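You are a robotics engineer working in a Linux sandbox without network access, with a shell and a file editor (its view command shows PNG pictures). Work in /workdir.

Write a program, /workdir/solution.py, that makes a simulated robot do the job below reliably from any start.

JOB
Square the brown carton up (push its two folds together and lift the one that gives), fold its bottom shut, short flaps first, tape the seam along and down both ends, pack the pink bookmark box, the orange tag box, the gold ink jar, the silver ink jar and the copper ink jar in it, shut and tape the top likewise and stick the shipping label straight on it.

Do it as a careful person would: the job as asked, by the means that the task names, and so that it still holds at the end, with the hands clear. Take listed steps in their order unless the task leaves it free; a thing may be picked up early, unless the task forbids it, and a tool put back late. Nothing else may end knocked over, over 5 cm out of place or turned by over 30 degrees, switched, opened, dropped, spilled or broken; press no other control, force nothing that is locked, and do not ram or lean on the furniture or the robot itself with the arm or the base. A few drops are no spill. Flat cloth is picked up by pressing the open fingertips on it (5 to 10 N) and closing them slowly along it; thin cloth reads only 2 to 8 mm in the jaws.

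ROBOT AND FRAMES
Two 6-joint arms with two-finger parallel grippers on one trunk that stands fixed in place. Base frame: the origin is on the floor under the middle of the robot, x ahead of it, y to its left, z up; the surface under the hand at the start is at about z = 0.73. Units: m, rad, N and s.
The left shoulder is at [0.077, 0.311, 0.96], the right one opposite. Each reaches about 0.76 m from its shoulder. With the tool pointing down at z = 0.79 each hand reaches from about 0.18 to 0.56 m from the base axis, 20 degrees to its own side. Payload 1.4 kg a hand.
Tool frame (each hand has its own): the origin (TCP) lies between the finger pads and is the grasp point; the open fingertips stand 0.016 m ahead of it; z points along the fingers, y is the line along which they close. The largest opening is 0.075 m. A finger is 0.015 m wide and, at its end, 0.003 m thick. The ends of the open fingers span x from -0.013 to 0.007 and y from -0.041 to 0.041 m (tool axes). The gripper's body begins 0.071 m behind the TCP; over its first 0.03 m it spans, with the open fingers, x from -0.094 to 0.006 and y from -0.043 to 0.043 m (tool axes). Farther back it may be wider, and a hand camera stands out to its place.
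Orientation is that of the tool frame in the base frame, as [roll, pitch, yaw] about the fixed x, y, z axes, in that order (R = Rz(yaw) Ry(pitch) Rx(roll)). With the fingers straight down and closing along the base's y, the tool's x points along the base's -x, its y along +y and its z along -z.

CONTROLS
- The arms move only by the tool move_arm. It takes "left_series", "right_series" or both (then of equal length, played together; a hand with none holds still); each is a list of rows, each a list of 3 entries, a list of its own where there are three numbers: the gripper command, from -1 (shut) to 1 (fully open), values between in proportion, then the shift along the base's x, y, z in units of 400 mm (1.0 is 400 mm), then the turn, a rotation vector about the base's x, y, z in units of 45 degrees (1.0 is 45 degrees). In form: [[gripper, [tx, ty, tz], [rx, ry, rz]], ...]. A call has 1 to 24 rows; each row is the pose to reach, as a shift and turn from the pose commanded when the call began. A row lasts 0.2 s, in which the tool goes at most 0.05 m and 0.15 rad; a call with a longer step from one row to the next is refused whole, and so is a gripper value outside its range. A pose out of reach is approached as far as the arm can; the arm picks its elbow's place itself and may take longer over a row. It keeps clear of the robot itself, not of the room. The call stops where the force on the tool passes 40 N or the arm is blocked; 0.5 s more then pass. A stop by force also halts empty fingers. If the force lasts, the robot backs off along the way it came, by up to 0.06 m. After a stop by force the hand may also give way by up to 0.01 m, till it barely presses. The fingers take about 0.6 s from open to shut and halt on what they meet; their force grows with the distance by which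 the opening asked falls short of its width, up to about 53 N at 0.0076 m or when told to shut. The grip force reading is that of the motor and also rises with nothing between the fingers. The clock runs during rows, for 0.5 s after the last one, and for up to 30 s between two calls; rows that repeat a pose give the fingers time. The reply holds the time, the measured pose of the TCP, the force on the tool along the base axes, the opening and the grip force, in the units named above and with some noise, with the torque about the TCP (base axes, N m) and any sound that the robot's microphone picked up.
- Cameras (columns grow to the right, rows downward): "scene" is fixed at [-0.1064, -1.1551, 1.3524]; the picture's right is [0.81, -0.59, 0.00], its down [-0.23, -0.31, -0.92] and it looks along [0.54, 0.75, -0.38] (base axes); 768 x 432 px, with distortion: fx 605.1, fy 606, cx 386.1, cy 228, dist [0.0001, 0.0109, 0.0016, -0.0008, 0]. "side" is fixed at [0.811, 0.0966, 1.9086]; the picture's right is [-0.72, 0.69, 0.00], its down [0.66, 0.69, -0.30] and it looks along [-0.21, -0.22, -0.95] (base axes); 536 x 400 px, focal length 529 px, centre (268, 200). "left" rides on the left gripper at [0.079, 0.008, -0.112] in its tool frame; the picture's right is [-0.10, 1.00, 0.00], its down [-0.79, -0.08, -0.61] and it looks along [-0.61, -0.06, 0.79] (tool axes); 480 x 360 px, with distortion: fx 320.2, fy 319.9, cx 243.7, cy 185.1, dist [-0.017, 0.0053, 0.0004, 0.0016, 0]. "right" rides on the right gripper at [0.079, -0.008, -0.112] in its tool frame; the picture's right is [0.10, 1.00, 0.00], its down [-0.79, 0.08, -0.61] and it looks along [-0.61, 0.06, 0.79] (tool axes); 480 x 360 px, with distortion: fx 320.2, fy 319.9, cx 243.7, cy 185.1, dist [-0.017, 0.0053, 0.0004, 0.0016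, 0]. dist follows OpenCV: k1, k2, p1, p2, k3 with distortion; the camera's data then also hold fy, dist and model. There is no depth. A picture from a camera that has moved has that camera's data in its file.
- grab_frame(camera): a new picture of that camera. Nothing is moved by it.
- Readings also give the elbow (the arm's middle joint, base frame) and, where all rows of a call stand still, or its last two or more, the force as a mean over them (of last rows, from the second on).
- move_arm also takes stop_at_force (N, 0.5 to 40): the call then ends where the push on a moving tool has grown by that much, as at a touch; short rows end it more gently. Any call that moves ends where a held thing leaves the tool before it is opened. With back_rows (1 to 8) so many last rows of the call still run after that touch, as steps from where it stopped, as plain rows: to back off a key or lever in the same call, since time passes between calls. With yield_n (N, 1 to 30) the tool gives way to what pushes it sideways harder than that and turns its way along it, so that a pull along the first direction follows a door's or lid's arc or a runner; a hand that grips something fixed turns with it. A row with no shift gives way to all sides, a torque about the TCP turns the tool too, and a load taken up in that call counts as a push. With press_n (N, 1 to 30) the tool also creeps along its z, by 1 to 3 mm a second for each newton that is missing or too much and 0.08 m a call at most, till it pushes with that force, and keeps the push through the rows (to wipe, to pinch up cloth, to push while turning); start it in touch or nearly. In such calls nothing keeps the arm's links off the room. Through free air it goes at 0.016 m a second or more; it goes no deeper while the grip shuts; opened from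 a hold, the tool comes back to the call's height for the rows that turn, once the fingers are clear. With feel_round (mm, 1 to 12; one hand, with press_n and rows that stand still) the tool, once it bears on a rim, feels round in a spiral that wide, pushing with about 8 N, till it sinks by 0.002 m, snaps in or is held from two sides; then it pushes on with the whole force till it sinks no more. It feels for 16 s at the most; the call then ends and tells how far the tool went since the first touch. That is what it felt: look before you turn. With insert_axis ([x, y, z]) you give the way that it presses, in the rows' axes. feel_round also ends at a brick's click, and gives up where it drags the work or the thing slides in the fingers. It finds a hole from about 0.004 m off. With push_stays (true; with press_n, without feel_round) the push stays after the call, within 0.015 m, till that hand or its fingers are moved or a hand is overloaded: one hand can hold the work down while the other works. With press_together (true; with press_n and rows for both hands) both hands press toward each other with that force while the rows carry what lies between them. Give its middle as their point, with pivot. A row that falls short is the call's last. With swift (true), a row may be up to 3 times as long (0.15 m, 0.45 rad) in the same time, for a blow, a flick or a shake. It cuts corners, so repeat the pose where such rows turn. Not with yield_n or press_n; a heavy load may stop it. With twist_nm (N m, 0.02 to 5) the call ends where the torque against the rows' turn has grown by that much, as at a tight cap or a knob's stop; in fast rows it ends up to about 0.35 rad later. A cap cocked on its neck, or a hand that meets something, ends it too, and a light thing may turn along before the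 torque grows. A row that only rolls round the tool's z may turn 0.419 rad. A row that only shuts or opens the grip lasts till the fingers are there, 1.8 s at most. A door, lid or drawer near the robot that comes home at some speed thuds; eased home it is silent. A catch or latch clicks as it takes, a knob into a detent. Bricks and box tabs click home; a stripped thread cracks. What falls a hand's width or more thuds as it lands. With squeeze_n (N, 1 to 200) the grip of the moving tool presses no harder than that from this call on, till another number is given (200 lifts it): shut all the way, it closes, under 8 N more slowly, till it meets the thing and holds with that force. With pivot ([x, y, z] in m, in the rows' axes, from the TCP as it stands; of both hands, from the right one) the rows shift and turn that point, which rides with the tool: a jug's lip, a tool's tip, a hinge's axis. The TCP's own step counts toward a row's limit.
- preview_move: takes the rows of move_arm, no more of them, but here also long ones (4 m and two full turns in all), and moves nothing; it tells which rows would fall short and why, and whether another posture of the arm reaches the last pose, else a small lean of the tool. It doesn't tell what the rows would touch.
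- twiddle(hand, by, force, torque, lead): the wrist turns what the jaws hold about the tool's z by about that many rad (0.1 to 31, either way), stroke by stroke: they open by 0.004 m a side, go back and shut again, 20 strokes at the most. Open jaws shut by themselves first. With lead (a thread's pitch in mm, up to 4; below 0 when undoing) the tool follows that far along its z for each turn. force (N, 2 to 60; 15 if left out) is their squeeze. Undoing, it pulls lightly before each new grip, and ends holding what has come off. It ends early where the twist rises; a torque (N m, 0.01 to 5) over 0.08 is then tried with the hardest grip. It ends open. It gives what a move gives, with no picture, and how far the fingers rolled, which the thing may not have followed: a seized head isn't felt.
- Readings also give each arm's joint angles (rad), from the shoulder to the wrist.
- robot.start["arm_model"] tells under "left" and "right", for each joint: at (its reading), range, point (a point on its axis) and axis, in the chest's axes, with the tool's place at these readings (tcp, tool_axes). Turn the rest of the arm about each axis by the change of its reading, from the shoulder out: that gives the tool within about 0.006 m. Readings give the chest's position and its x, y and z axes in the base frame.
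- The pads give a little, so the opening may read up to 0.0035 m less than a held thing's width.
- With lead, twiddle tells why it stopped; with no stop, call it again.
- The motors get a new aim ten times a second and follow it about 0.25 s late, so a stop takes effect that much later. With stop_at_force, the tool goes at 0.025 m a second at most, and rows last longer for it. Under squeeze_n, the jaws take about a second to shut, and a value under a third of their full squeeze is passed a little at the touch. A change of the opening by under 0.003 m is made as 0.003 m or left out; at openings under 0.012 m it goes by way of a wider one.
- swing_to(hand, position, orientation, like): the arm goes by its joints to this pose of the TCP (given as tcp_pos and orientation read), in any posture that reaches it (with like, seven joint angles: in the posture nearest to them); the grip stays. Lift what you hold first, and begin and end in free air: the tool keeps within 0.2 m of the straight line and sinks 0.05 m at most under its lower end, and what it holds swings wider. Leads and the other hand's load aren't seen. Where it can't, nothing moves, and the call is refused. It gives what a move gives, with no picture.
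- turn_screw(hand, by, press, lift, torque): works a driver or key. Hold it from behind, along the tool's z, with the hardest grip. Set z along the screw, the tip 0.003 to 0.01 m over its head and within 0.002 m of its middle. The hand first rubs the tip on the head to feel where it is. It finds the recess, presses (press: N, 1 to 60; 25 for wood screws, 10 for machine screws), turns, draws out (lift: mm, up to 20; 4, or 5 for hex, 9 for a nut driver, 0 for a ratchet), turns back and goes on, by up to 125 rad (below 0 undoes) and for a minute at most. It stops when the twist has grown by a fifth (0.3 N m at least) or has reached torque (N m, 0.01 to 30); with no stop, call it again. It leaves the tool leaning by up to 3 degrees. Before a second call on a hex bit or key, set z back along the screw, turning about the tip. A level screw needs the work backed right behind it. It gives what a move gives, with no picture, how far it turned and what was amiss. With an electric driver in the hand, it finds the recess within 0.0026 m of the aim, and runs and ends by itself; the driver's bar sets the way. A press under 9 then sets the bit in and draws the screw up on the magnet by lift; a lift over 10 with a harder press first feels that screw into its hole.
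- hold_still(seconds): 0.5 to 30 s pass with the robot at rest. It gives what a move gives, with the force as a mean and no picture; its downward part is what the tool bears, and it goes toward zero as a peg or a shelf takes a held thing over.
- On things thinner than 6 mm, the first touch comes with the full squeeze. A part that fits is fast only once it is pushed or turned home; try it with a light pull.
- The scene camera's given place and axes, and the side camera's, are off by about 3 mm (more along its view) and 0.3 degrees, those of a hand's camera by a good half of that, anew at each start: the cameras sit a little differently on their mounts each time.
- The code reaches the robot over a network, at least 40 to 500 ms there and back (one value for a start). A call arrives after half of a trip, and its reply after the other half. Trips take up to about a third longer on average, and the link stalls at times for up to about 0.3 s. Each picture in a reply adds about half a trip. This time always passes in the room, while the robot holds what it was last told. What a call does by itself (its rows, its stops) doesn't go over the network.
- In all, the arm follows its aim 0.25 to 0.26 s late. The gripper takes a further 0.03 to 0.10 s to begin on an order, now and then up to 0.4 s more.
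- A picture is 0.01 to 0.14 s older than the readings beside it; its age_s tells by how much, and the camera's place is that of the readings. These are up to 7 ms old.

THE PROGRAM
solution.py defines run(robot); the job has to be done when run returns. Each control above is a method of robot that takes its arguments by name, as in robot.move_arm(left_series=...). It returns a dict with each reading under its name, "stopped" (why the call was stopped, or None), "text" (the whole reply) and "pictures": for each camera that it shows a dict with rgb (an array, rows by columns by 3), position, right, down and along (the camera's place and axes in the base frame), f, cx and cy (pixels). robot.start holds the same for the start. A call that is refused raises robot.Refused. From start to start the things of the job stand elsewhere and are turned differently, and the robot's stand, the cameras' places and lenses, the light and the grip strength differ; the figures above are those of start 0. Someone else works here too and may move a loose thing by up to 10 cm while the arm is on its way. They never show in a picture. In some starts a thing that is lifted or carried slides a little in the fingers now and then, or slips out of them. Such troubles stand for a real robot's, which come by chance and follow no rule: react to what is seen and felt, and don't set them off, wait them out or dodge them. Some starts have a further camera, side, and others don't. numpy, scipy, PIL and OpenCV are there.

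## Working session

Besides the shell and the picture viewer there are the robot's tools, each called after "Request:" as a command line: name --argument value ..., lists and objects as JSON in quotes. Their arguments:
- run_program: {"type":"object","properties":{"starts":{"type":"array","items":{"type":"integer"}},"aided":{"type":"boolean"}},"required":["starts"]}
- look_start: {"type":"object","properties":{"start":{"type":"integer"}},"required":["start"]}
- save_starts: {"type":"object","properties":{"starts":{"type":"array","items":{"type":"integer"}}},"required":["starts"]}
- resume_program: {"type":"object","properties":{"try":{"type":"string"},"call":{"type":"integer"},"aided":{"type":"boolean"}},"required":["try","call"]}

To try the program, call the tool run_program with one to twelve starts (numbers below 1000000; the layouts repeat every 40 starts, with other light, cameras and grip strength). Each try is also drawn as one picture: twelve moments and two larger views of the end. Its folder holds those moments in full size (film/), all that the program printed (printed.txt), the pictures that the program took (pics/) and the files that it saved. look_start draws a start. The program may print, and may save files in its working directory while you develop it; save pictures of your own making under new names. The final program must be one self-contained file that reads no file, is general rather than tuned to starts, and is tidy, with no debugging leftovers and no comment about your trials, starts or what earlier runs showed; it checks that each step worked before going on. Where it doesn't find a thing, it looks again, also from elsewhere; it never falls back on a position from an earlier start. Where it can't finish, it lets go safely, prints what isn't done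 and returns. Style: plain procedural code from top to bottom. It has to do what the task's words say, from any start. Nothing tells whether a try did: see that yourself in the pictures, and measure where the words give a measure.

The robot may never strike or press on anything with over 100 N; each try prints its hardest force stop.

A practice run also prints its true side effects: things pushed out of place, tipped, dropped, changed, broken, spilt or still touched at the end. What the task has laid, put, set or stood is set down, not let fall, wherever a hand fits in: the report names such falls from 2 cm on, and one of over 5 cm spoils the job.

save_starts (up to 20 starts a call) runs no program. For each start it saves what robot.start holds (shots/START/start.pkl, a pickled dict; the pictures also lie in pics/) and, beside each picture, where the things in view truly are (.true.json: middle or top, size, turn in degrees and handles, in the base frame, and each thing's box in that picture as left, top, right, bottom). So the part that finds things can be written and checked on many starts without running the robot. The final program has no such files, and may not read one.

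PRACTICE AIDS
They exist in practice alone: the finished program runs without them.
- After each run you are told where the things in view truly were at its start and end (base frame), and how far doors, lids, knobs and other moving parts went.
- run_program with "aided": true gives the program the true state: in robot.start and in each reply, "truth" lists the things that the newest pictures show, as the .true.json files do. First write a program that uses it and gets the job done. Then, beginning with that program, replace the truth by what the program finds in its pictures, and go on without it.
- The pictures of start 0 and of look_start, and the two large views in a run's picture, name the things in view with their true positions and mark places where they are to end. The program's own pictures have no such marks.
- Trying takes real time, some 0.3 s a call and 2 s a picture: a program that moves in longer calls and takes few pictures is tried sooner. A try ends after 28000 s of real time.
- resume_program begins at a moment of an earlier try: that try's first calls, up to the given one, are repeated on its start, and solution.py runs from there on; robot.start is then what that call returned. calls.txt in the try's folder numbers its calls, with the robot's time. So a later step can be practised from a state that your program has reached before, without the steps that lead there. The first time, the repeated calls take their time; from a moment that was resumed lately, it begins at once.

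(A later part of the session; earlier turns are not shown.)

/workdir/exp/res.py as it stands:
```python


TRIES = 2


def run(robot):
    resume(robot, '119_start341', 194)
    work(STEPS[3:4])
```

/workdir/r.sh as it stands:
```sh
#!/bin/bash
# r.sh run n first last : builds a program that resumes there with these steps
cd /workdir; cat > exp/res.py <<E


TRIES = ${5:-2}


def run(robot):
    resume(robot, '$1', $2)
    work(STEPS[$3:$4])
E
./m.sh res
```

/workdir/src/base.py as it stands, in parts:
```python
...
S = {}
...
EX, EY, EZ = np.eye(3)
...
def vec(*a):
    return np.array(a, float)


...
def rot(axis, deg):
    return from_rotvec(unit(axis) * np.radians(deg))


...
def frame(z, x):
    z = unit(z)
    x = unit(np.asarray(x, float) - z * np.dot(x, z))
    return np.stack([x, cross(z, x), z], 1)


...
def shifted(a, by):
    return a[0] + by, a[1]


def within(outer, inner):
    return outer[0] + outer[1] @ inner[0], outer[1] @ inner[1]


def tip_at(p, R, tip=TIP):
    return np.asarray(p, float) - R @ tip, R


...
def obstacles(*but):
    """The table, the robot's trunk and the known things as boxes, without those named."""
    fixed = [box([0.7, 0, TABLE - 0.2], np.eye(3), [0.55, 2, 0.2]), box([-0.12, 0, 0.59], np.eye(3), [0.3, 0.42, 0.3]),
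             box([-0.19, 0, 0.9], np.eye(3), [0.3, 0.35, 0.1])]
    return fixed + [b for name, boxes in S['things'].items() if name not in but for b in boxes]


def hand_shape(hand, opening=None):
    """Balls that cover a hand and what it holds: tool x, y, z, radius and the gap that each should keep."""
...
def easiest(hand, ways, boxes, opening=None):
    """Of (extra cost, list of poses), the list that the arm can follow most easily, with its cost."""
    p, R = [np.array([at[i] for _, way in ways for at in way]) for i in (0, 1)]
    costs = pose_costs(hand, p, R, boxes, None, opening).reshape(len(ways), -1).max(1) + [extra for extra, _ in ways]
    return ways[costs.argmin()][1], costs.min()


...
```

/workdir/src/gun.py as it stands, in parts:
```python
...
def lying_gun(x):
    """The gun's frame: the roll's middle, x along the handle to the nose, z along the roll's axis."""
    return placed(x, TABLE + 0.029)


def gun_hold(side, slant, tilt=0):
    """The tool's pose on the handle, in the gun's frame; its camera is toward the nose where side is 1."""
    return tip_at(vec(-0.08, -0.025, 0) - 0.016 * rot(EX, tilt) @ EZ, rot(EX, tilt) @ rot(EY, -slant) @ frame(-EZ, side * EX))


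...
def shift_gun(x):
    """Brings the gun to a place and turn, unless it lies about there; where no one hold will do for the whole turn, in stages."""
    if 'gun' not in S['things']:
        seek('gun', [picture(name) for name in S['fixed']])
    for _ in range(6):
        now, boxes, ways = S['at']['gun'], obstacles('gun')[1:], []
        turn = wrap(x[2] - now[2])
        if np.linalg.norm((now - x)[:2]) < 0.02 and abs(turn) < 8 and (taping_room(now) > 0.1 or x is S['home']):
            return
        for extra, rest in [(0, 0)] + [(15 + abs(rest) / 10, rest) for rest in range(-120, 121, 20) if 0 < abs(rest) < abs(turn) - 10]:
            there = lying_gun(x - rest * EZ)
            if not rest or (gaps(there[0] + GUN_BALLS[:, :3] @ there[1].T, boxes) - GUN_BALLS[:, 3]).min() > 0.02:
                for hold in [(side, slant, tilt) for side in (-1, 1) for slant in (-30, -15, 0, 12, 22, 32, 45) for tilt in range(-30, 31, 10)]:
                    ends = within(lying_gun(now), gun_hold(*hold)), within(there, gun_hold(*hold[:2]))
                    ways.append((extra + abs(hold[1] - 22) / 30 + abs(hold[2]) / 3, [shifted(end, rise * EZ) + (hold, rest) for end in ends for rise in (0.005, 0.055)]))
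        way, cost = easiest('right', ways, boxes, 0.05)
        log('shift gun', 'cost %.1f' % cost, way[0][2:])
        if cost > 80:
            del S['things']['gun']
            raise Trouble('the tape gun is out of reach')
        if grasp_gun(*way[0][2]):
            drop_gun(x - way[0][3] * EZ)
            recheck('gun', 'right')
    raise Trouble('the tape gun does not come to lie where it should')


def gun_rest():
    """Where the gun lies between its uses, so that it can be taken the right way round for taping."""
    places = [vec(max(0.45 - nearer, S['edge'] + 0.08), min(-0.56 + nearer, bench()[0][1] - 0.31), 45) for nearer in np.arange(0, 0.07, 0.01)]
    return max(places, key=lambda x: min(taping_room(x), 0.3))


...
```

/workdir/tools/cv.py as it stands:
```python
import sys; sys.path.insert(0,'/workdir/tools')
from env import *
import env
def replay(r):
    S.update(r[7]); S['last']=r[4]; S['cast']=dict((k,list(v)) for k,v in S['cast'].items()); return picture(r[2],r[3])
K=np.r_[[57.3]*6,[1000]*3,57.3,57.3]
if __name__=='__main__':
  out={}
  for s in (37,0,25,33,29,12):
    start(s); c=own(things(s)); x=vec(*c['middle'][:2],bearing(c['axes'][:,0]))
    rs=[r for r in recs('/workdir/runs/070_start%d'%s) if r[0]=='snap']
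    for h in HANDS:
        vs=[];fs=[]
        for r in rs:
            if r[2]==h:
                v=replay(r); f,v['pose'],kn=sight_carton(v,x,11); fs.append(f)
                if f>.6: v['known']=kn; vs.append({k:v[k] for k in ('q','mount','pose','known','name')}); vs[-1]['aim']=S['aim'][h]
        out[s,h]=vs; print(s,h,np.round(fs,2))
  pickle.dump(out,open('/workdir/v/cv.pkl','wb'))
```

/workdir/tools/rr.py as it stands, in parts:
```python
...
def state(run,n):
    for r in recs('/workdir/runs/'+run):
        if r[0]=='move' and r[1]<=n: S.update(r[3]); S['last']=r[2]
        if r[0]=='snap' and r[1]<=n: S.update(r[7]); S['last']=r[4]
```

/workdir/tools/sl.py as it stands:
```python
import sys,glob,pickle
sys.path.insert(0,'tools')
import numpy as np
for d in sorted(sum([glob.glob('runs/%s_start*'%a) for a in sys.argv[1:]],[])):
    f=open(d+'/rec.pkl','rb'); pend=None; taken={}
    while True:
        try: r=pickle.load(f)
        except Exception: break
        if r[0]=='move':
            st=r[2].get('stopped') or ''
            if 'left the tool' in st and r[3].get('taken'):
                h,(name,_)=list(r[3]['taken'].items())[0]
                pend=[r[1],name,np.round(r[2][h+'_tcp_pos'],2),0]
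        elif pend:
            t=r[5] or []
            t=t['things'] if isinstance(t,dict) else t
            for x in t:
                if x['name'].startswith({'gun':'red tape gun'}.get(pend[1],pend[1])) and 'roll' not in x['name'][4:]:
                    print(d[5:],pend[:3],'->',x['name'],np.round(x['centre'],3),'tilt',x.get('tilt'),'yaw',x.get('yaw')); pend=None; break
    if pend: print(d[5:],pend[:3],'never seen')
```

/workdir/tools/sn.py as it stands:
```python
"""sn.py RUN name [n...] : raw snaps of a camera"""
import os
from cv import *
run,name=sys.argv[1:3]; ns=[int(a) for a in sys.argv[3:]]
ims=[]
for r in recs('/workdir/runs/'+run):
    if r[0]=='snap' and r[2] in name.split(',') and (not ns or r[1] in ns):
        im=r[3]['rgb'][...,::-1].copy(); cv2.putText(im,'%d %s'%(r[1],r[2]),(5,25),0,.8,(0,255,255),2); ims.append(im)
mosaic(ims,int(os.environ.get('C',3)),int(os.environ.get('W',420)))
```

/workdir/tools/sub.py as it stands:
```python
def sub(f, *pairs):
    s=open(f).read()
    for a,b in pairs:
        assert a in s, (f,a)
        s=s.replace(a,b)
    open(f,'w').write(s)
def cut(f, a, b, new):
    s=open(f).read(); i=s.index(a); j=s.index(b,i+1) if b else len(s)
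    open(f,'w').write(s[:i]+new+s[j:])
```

```bash
cd /workdir && python3 tools/sl.py 124; python3 tools/sl.py 123; C=2 W=600 python3 tools/sn.py 124_start400 right 862 866 871 890; cat tools/rr.py
```

```text
124_start400 [569, 'gold', array([ 0.33, -0.03,  0.82])] -> gold ink jar [ 0.345 -0.019  0.75 ] tilt 0 yaw -180.0
124_start400 [799, 'gun', array([ 0.42, -0.64,  0.82])] -> red tape gun [ 0.425 -0.592  0.759] tilt 0 yaw 46.0
124_start400 [843, 'gun', array([ 0.46, -0.6 ,  0.89])] -> red tape gun [ 0.493 -0.609  0.759] tilt 0 yaw 78.0
124_start404 [519, 'gold', array([ 0.35, -0.05,  0.83])] -> gold ink jar [ 0.36  -0.055  0.75 ] tilt 0 yaw -166.0
124_start411 [199, 'gun', array([ 0.4 , -0.65,  0.81])] -> red tape gun [ 0.426 -0.632  0.759] tilt 0 yaw 11.0
124_start411 [536, 'gold', array([0.45, 0.1 , 0.82])] -> gold ink jar [0.431 0.091 0.754] tilt 0 yaw -93.0
124_start411 [1109, 'gun', array([ 0.44, -0.67,  0.84])] -> red tape gun [ 0.444 -0.647  0.759] tilt 0 yaw 38.0
123_start354 [162, 'gun', array([ 0.4 , -0.62,  0.8 ])] -> red tape gun [ 0.45  -0.604  0.759] tilt 0 yaw 44.0
123_start356 [337, 'gun', array([ 0.44, -0.62,  0.85])] -> red tape gun [ 0.437 -0.609  0.759] tilt 0 yaw 49.0
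123_start356 [687, 'silver', array([0.61, 0.07, 0.91])] -> silver ink jar [0.585 0.025 0.754] tilt 90 yaw 80.0
123_start358 [513, 'orange', array([0.52, 0.1 , 0.82])] -> orange tag box [0.521 0.099 0.75 ] tilt 0 yaw -92.0
import sys
sys.path.insert(0,'tools')
from env import *
def state(run,n):
    for r in recs('/workdir/runs/'+run):
        if r[0]=='move' and r[1]<=n: S.update(r[3]); S['last']=r[2]
        if r[0]=='snap' and r[1]<=n: S.update(r[7]); S['last']=r[4]
```

View /workdir/v/a.png

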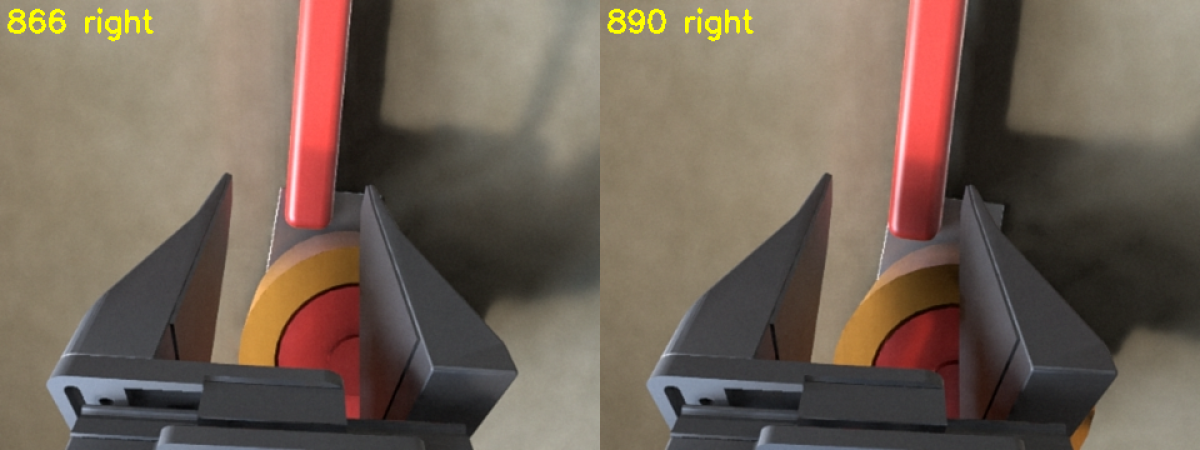

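```bash
cd /workdir && cat > /tmp/gh.py <<'E'
exec(open('tools/rr.py').read())
state('124_start400',863)
def hold(side, slant, tilt=0, gx=-0.08):
    return tip_at(vec(gx, -0.025, 0) - 0.016 * rot(EX, tilt) @ EZ, rot(EX, tilt) @ rot(EY, -slant) @ frame(-EZ, side * EX))
shape=hand_shape('right',0.05)
def clear(h):
    P=h[0]+shape[:,:3]@h[1].T
    r=np.hypot(P[:,0]+0.0023,P[:,1]-0.006)-0.0536; z=P[:,2]-0.027
    d=np.hypot(np.maximum(r,0),np.maximum(z,0))+np.minimum(np.maximum(r,z),0)
    return (d-shape[:,3]).min()
for gx in (-0.08,-0.1,-0.12):
  for side in (-1,1):
    print(gx,side,[(s,int(1000*clear(hold(side,s,0,gx)))) for s in (-45,-30,-15,0,12,22,32,45)])
boxes=obstacles('gun')[1:]
def best(now,holds):
    ways=[(abs(h[1]-22)/30+abs(h[2])/3,[shifted(within(lying_gun(now),hold(*h)),r*EZ)+(h,) for r in (0.005,0.055)]) for h in holds]
    w,c=easiest('right',ways,boxes,0.05)
    return c,w[0][2]
A=[(sd,sl,t,-0.08) for sd in (-1,1) for sl in (-30,-15,0,12,22,32,45) for t in range(-30,31,10)]
A=[h for h in A if clear(hold(*h))>0.004]
B=[(sd,sl,t,gx) for gx in(-0.08,-0.1,-0.12) for sd in (-1,1) for sl in (-45,-30,-15,0,12,22,32,45) for t in range(-30,31,10)]
B=[h for h in B if clear(hold(*h))>0.004]
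print(S['home'],gun_rest())
for now in ([.495,-.571,78],[.52,-.59,78],[.55,-.6,77],[.5,-.6,100],[.5,-.62,45],[.47,-.64,10],[.55,-.6,45],[.55,-.55,120],[.5,-.55,160],[.45,-.68,60]):
    print(now,best(vec(*now),A),best(vec(*now),B))
E
python3 /tmp/gh.py
```

```text
-0.08 -1 [(-45, -42), (-30, -28), (-15, -17), (0, -9), (12, -2), (22, 4), (32, 12), (45, 21)]
-0.08 1 [(-45, -12), (-30, -3), (-15, 6), (0, 18), (12, 20), (22, 23), (32, 25), (45, 28)]
-0.1 -1 [(-45, -37), (-30, -23), (-15, -9), (0, 1), (12, 13), (22, 23), (32, 32), (45, 41)]
-0.1 1 [(-45, -14), (-30, 11), (-15, 26), (0, 38), (12, 40), (22, 43), (32, 45), (45, 48)]
-0.12 -1 [(-45, -44), (-30, -17), (-15, -2), (0, 15), (12, 30), (22, 42), (32, 52), (45, 61)]
-0.12 1 [(-45, -25), (-30, 11), (-15, 43), (0, 58), (12, 60), (22, 63), (32, 65), (45, 68)]
[ 0.528 -0.576 17.761] [ 0.44 -0.55 45.  ]
[0.495, -0.571, 78] (np.float64(7.9), (1, -15, -20, -0.08)) (np.float64(5.373931967187674), (1, -30, -10, -0.1))
[0.52, -0.59, 78] (np.float64(11.233333333333334), (1, -15, -30, -0.08)) (np.float64(8.465907399999786), (1, -30, -20, -0.1))
[0.55, -0.6, 77] (np.float64(12.15405343035), (1, -15, -30, -0.08)) (np.float64(12.15405343035), (1, -15, -30, -0.08))
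[0.5, -0.6, 100] (np.float64(13.32200910286064), (1, -15, -30, -0.08)) (np.float64(8.885413531695521), (1, -30, -20, -0.1))
[0.5, -0.62, 45] (np.float64(7.000000254103864), (-1, 32, -20, -0.08)) (np.float64(6.666666666666667), (-1, 22, -20, -0.1))
[0.47, -0.64, 10] (np.float64(0.0), (-1, 22, 0, -0.08)) (np.float64(0.0), (-1, 22, 0, -0.08))
[0.55, -0.6, 45] (np.float64(7.550488468603948), (-1, 32, -20, -0.08)) (np.float64(7.026846959801753), (-1, 22, -20, -0.1))
[0.55, -0.55, 120] (np.float64(inf), (-1, 12, 30, -0.08)) (np.float64(inf), (-1, 12, 30, -0.08))
[0.5, -0.55, 160] (np.float64(inf), (-1, 12, 30, -0.08)) (np.float64(6.324138827790749), (1, -30, 10, -0.1))
[0.45, -0.68, 60] (np.float64(9.05266438947655), (1, -15, -20, -0.08)) (np.float64(8.420284093644787), (1, -30, -20, -0.1))
```

```bash
cd /workdir && python3 - <<'E'
exec(open('tools/sub.py').read())
sub('src/gun.py',
('''    """The tool's pose on the handle, in the gun's frame; its camera is toward the nose where side is 1."""
    return tip_at(vec(-0.08, -0.025, 0) -''','''    """The tool's pose on the handle, in the gun's frame, clear of the roll; its camera is toward the nose where side is 1."""
    return tip_at(vec(-0.1 if slant < -20 * side else -0.08, -0.025, 0) -'''),
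("for side in (-1, 1) for slant in (-30, -15, 0, 12, 22, 32, 45) for tilt in range(-30, 31, 10)]","for side in (-1, 1) for slant in (-30, -15, 0, 12, 22, 32, 45) for tilt in range(-30, 31, 10) if side > 0 or slant > 0]"))
E
grep -n "STEP" runs/124_start400/log.txt | tail -7; ./r.sh 124_start400 852 10 15; cat src/flaps.py
```

```text
968:STEP packing the copper ink jar 647 1242.4
1001:STEP shutting and taping the top 673 1293.3
1162:STEP shutting and taping the top 807 1509.8
1232:STEP shutting and taping the top 852 1595.9
1271:STEP shutting and taping the top 876 1642.5
1311:STEP shutting and taping the top 900 1689.3
1351:STEP shutting and taping the top 924 1736.0


# ---------------------------------------------------------------- folding the flaps

def bent(c, flaps, angle):
    angles = c['flaps'].copy()
    angles[list(flaps)] = angle
    return dict(c, flaps=angles)


def squared(c, k):
    """The carton once it is square, the wall of flap k having kept its middle."""
    s = dict(c, opened=90.0)
    return moved(s, by=hinge(c, k)[0] - hinge(s, k)[0])


def tuck_way(hand, c, k, steps, sweep):
    """The easiest way to take flap k between the fingers and fold it through steps of flap angle, hand angle and opening.
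    Gives the poses, the first two of which lead to the flap, and the point of the outer finger that bears on it."""
    s, other = squared(c, k), S['want'][OTHER[hand]]
    at, reach, normal = flap_frame(s, k, 0)
    axis, along = cross(normal, reach), hinge(s, k)[1]
    spots = [0.054 * reach + along * side for side in np.linspace(-1, 1, 9) * (0.052 if k % 2 else 0.08)]
    p0, R0 = [np.concatenate(part) for part in zip(*[pinches(spot, normal, 0)['poses'] for spot in spots])]
    keep = R0[..., 2] @ reach < (-0.7 if k % 2 else -0.3)
    p0, R0 = p0[keep], R0[keep]
    corner = np.where(R0[..., 0] @ reach < 0, 0.007, -0.004)[:, None] * EX + 0.016 * EZ
    ahead = (R0 @ corner[..., None])[..., 0]
    now = rot(EZ, bearing(hinge(c, k)[1]) - bearing(along)) @ rot(axis, c['flaps'][k])
    way = [(at + (p0 - ahead + back * (0.04 * reach - 0.015 * R0[..., 2])) @ now.T, now @ R0) for back in (1, 0)]
    costs = [pose_costs(hand, p, R, obstacles('carton') + plates(c), other, 0.04) for p, R in way]
    for flap, angle, opening in steps:
        p = at + (p0 + CARD / 2 * normal) @ rot(axis, flap).T - (ahead + opening / 2 * normal) @ rot(axis, angle).T
        way.append((p, rot(axis, angle) @ R0))
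        rest = [b for i, b in enumerate(plates(s)) if i != 4 + k]
        costs.append(pose_costs(hand, *way[-1], obstacles('carton'), other, opening, soft=rest))
    costs.append(pose_costs(hand, *way[-1], obstacles('carton') + sweep, None, opening))
    i = (np.max(costs, 0) + 0.1 * np.sum(costs, 0)).argmin()
    log('tuck', k, 'cost %.1f' % np.array(costs)[:, i].max(), np.array(costs)[:, i].round(0))
    return [(p[i], R[i]) for p, R in way], corner[i], np.sign(R0[i][:, 1] @ normal) * EY


def take_flap(hand, near, start):
    open_to(hand, 0.04)
    travel(hand, near)
    settle(hand, tries=1)
    go(hand, start, step=0.01)
    must(grip(hand, 0, rows=4, squeeze_n=40) > 0.001, 'the fingers missed the flap')


def splay(k):
    """Bends a long flap that leans inward out again, as it is in the way of the short ones."""
    c = S['carton']
    park('right')
    near, start, *way = tuck_way('left', c, k, [(a, a, CARD) for a in np.r_[np.linspace(c['flaps'][k], -22, 4), -3]], [])[0]
    take_flap('left', near, start)
    go('left', *way[:-1], turn=0.08, rest=4)
    go('left', way[-1], turn=0.08)
    grip('left', 0.04)
    withdraw('left', 0.05 * EZ)
    note_carton(bent(c, [k], 0))
    view_carton([k])


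def tuck(hand, k, last, sweep=(), below=None):
    """Bends a flap in between the fingers, then opens them and pushes it on to its last angle with the outer one.
    With the sweep of a next flap, the hand then makes itself narrow. Below is the flap that the other hand holds, with the pose by which it leaves."""
    c, most = S['carton'], 68 if k in (0, 2) else 57
    held = [(a, a, CARD) for a in np.linspace(c['flaps'][k], most, 5)]
    openings = (0.012, 0.022, 0.036, 0.05) if k % 2 else (0.012, 0.019, 0.027, 0.035)
    pushed = [(a, a - back, opening) for a, back, opening in zip(np.linspace(most, 84 if k % 2 else 77, 5)[1:], (8, 22, 38, 55), openings)]
    pushed += [((85 + last) / 2, 20, 0.05), (last, 15, 0.05)] if k % 2 else [(last, 12, 0.035)]
    pushed += [(last, 4, 0.038), (last, -1, 0.026), (last, -1, 0.016)] if len(sweep) else []
    (near, start, *way), corner, outer = tuck_way(hand, c, k, held + pushed, list(sweep))
    take_flap(hand, near, start)
    must(go(hand, way[0] + (-(3 if k % 2 else 5.5) * EZ,), *way[1:5], turn=0.08), 'the flap does not fold')
    note_carton(bent(c, [k], max(c['flaps'][k], 30)))
    if below and lag(hand) > 0.014:
        leave_flap(OTHER[hand], *below)
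    for (angle, _, opening), pose in zip(pushed, way[5:]):
        open_to(hand, opening)
        S['point'][hand] = corner + opening / 2 * outer
        # A short flap that is still steep is only pressed down, as the empty carton would slide away from a push.
        steep = k % 2 and angle < 85
        go(hand, shifted(pose, -0.004 * steep * EZ) + (-(4 if k % 2 else 6) / np.sin(np.radians(angle)) * EZ,), step=0.01, turn=0.08, rest=0)
        settle(hand, tol=0.004, tries=0 if steep else 2)
    must(np.linalg.norm(tip(hand) - pose[0] - pose[1] @ S['point'][hand]) < 0.018, 'the flap does not fold')
    note_carton(bent(squared(c, k), [k], last))
    return way[-2]


def leave_flap(hand, k, above):
    S['trim'][hand] *= 0
    out = hinge(S['carton'], k)[2]
    go(hand, shifted(above, 0.004 * EZ) + (0 * EZ,), shifted(above, 0.03 * EZ + 0.005 * out), step=0.008)
    S['point'][hand] = TIP
    withdraw(hand, (hinge(S['carton'], k)[0][2] + 0.1 - tip(hand)[2]) * EZ + 0.01 * out)
    note_carton(bent(S['carton'], [k], 0.55 * S['carton']['flaps'][k] - 5))


def crease(k):
    """Pushes a short flap into the carton and pinches it against its wall, so that it stays down."""
    c = S['carton']
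    at, along, out, end = hinge(c, k)
    p, R = [np.concatenate(part) for part in zip(*[pinches(at + along * side, out, 0)['poses'] for side in np.arange(-0.045, 0.046, 0.015)])]
    p, R = p[R[..., 2] @ end < -0.7] - 0.016 * R[R[..., 2] @ end < -0.7][..., 2], R[R[..., 2] @ end < -0.7]
    steps = [(0.07, 0.008, 0.075), (0.025, 0.008, 0.075), (0, 0.016, 0.075), (-0.032, 0.02, 0.075), (-0.032, 0.012, 0.045), (-0.032, 0.004, 0.02), (-0.032, 0.003, 0.006)]
    boxes = obstacles('carton') + [b for i, b in enumerate(plates(c)) if i not in (4 + k, k % 4)]
    costs = [pose_costs('right', p + height * end - inward * out, R, boxes, None, opening) for height, inward, opening in steps]
    i = (np.max(costs, 0) + 0.1 * np.sum(costs, 0)).argmin()
    log('crease', k, 'cost %.1f' % np.array(costs)[:, i].max(), np.array(costs)[:, i].round(0))
    way = [(p[i] + height * end - inward * out, R[i]) for height, inward, _ in steps]
    open_to('right', 0.075)
    travel('right', way[0])
    settle('right', tries=1)
    S['point']['right'] = vec(0.001, -0.038 * np.sign(R[i][:, 1] @ out), 0.016)
    go('right', way[1], way[2] + (-3 * EZ,), way[3] + (-4 * EZ,), step=0.01)
    for j in (4, 5, 6):
        open_to('right', steps[j][2])
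        go('right', way[j] + (-2 * EZ,), step=0.005, rest=2)
    for j in (5, 4, 3):
        open_to('right', steps[j][2])
        go('right', way[j], step=0.005)
    go('right', way[2] + (0 * EZ,), way[1], step=0.006)
    go('right', way[0])
    S['point']['right'] = TIP
    note_carton(bent(c, [k], 88))


def seam(c, end):
    """The middle of the shut end's outer face and the direction along it, away from the left arm."""
    u = c['axes'][:, 0]
    return (hinge(c, 4 * end)[0] + hinge(c, 4 * end + 2)[0]) / 2 + CARD / 2 * EZ, u * np.sign(u @ (c['middle'] - shoulder('left')))


def press_pose(end, height, back=0.075):
    """The left hand over the near end of the seam, a finger on either side of it."""
    middle, along = seam(S['carton'], end)
    return tip_at(middle - back * along + height * EZ, frame(along - EZ, -EZ), FACE)


def press_flaps(end):
    """The left hand's open fingers, one on each long flap, press both shut and stay there."""
    across, bias = cross(EZ, seam(S['carton'], end)[1]), np.zeros(3)
    open_to('left', 0.075)
    travel('left', shifted(press_pose(end, 0.075), -0.006 * across))
    settle('left', tries=2)
    S['point']['left'] = FACE
    for height, aside, opening, force in ((0.048, -0.006, 0.075, 0), (0.03, 0.005, 0.075, 1.5), (0.018, 0.01, 0.068, 3.5), (0.008, 0.008, 0.058, 5.5),
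                                          (0, 0.004, 0.05, 8), (0, 0.004, 0.05, 13)):
        open_to('left', opening)
        p, R = shifted(press_pose(end, height), aside * across)
        press('left', (p + bias, R), force)
        miss = p + R @ FACE - tip('left')
        bias = np.clip(bias + 0.6 * miss, -0.015, 0.015) * vec(1, 1, 0)
        log('   press', height, (-1000 * miss @ shaft(S['carton'])[0]).round(0))
    must(np.linalg.norm(miss) < 0.028 and miss[2] > -0.008, 'the long flaps do not go down')
    note_carton(bent(S['carton'], range(4 * end, 4 * end + 4), 90))


def bear(hand, spots, force, others, sweep=()):
    """Presses down on the easiest of some spots of the carton, clear of the other arm at these joint angles."""
    p, R = [np.concatenate(part) for part in zip(*[touching(spot, tool_axes(), -EZ) for spot in spots])]
    boxes = obstacles('carton') + list(sweep)
    cost = np.max([pose_costs(hand, p, R, boxes, q, 0, plates(S['carton'])) for q in others], 0) + 3 * (1 + R[:, 2, 2]) ** 2
    cost += pose_costs(hand, p + 0.04 * EZ, R, boxes) + (give(hand, p, R, force * EZ) / 0.05) ** 2
    hold = p[cost.argmin()], R[cost.argmin()]
    log('bear', hand, 'cost %.1f' % cost.min())
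    S['point'][hand], S['grip'][hand] = TIP, -1
    travel(hand, shifted(hold, 0.035 * EZ))
    settle(hand, tries=1)
    go(hand, shifted(hold, 0.004 * EZ), step=0.01, rest=0)
    press(hand, hold, force)
    return hold


def lift_off(hand, by=0.03 * EZ):
    go(hand, shifted(goal(hand), by) + (0 * EZ,), step=0.01)
    S['point'][hand] = TIP


def sweep_of(k):
    """The room through which a long flap swings shut."""
    return [box(middle, axes, half + vec(0, 0.008, 0.004)) for middle, axes, half in (plates(bent(S['carton'], [k], a))[4 + k] for a in range(5, 86, 8))]


def hold_short_flap(k, sweep):
    """The right hand folds a short flap and keeps it down, clear of a long flap's sweep. Gives the pose by which it can leave."""
    c = S['carton']
    if c['flaps'][k] > 58:
        at, reach, _ = flap_frame(c, k, 92)
        return bear('right', [at + 0.05 * reach + side * hinge(c, k)[1] for side in (-0.045, -0.03, 0.03, 0.045)], 3, [S['want']['left']], sweep)
    above = tuck('right', k, 98, sweep)
    S['trim']['right'] *= 0
    stay('right')
    return above


def clear_way(*long_flaps):
    for k in long_flaps[::-1]:
        if S['carton']['flaps'][k] > 4.5:
            splay(k)


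def fold_flaps(end):
    """The near short flap is creased so that it stays down; the right hand holds the far one, then the first long one, while the left folds on."""
    c = S['carton']
    along = seam(c, end)[1]
    across = cross(EZ, along)
    near, far = sorted((4 * end + 1, 4 * end + 3), key=lambda k: hinge(c, k)[0] @ along)
    second, first = sorted((4 * end, 4 * end + 2), key=lambda k: hinge(c, k)[0] @ across)
    if c['flaps'][[first, second]].max() < 25 or c['flaps'][[near, far]].min() < 25:
        clear_way(first, second)
        if c['flaps'][near] < 45:
            leave_flap('right', near, tuck('right', near, 120))
            see_carton()
        if S['carton']['flaps'][near] < 84:
            crease(near)
            stand(end, 1.4)
            clear_way(first, second)
        mark('creased')
        above = hold_short_flap(far, sweep_of(first))
        must(see_carton() < 0.035, 'the carton was dragged along')
    if S['carton']['flaps'][first] < 38:
        above_first = tuck('left', first, 86, below=(far, above) if S['push']['right'].any() else None)
        if S['push']['right'].any():
            leave_flap('right', far, above)
        note_carton(bent(S['carton'], [near, far], 90))
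        see_carton()
        middle, along = seam(S['carton'], end)
        bear('right', [middle + s * along + (0.031 if end else 0.036) * cross(EZ, along) for s in (0.03, 0.055, 0.08)], 10,
             [S['want']['left'], joints('left', *press_pose(end, 0.075))], sweep_of(second))
        leave_flap('left', first, above_first)
        note_carton(bent(S['carton'], [first], 90))
        see_carton()
        mark('first')
    if S['carton']['flaps'][second] < 38:
        leave_flap('left', second, tuck('left', second, 86))
        see_carton()
    press_flaps(end)
    if S['push']['right'].any():
        lift_off('right')
    see_carton([first, second, far])
    must(S['carton']['flaps'][[first, second, far]].min() > 45, 'a flap is still up')
    note_carton(bent(S['carton'], [first, second, far], 90))
```

Request:
resume_program --try "124_start400" --call 852 --aided true

```text
start 400: the program ran to its end; ended at 2054 s after 239 calls; force stops 0; side effects: none; picture: runs/125_start400/film.png
truly, at the start (base frame, m): brown carton middle [0.503, -0.152, 0.732], turned -91.0 degrees; pink bookmark box middle [0.391, 0.108, 0.746], turned -94.0 degrees; brown carton inside top [0.459, -0.151, 0.808], turned -91.0 degrees; orange tag box middle [0.476, 0.102, 0.75], turned -94.0 degrees; gold ink jar middle [0.558, 0.16, 0.754], turned -94.0 degrees; silver ink jar middle [0.554, 0.096, 0.754], turned -94.0 degrees; copper ink jar middle [0.549, 0.032, 0.754], turned -94.0 degrees; shipping label middle [0.65, 0.035, 0.805], turned -85.0 degrees; brown carton front bottom flap middle [0.414, -0.151, 0.732], turned to 0.0 degrees (shut 90.0, open 0.0); brown carton back bottom flap middle [0.412, -0.301, 0.741], turned to 0.0 degrees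 (shut 90.0, open 0.0); brown carton left bottom flap middle [0.419, -0.116, 0.738], turned to 0.0 degrees (shut 90.0, open 0.0); brown carton right bottom flap middle [0.415, -0.336, 0.734], turned to -0.0 degrees (shut 90.0, open 0.0); brown carton back wall middle [0.501, -0.302, 0.741], turned to 178.0 degrees (shut 90.0, open 0.0); brown carton left wall middle [0.504, -0.117, 0.738], turned to 2.0 degrees (shut 90.0, open 0.0); brown carton right wall middle [0.5, -0.337, 0.734], turned to 2.0 degrees (shut 90.0, open 0.0); brown carton front top flap middle [0.592, -0.154, 0.732], turned to 0.0 degrees (shut 90.0, open 0.0)
truly, at the end (base frame, m): brown carton middle [0.506, -0.145, 0.782], turned -45.0 degrees; orange tag box middle [0.458, -0.247, 0.753], turned 133.0 degrees; shipping label middle [0.472, -0.18, 0.835], turned -134.0 degrees; brown carton back top flap middle [0.424, -0.227, 0.833], turned to 90.1 degrees (shut 90.0, open 0.0); brown carton back wall middle [0.397, -0.254, 0.782], turned to 90.0 degrees (shut 90.0, open 0.0); brown carton right top flap middle [0.504, -0.251, 0.829], turned to 89.9 degrees (shut 90.0, open 0.0); brown carton right wall middle [0.531, -0.278, 0.782], turned to 90.0 degrees (shut 90.0, open 0.0); red tape gun middle [0.498, -0.591, 0.759], turned 18.0 degrees; brown carton front top flap middle [0.479, -0.172, 0.833], turned to 90.2 degrees (shut 90.0, open 0.0); brown carton left top flap middle [0.399, -0.147, 0.828], turned to 92.1 degrees (shut 90.0, open 0.0); brown carton back bottom flap middle [0.424, -0.227, 0.732], turned to 90.0 degrees (shut 90.0, open 0.0); brown carton left wall middle [0.372, -0.12, 0.782], turned to 90.0 degrees (shut 90.0, open 0.0); order tray middle [0.471, 0.107, 0.735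], turned -94.0 degrees; orange t-shirt middle [0.701, 0.353, 0.766], its own corners (two of the hem, then the upper outer ends) [[0.705, 0.274, 0.735], [0.697, 0.346, 0.735], [0.799, 0.402, 0.735], [0.624, 0.298, 0.735]], the middle of its top edge [0.724, 0.437, 0.739], 21% lying open; shirt basket middle [0.71, 0.35, 0.772], turned 0.0 degrees
truly, parts that move: brown carton front bottom flap turns from 90 (shut) to 0 (open) degrees: 0 at the start, -0.7 to 90.3 on the way, 90 at the end; brown carton back bottom flap turns from 90 (shut) to 0 (open) degrees: 0 at the start, -4.5 to 90.3 on the way, 90 at the end; brown carton left bottom flap turns from 90 (shut) to 0 (open) degrees: 0 at the start, -0.4 to 107.6 on the way, 89.7 at the end; brown carton right bottom flap turns from 90 (shut) to 0 (open) degrees: -0 at the start, -5.1 to 172 on the way, 89.7 at the end; brown carton back wall turns from 90 (shut) to 0 (open) degrees: 178 at the start, 45 to 178 on the way, 90 at the end; brown carton left wall turns from 90 (shut) to 0 (open) degrees: 2 at the start, 2 to 135 on the way, 90 at the end; brown carton right wall turns from 90 (shut) to 0 (open) degrees: 2 at the start, 2 to 135 on the way, 90 at the end; brown carton front top flap turns from 90 (shut) to 0 (open) degrees: 0 at the start, -2.1 to 90.3 on the way, 90.2 at the end
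While shutting and taping the top: the tape gun slipped from the fingers.
The carton is packed, taped and labelled.
```

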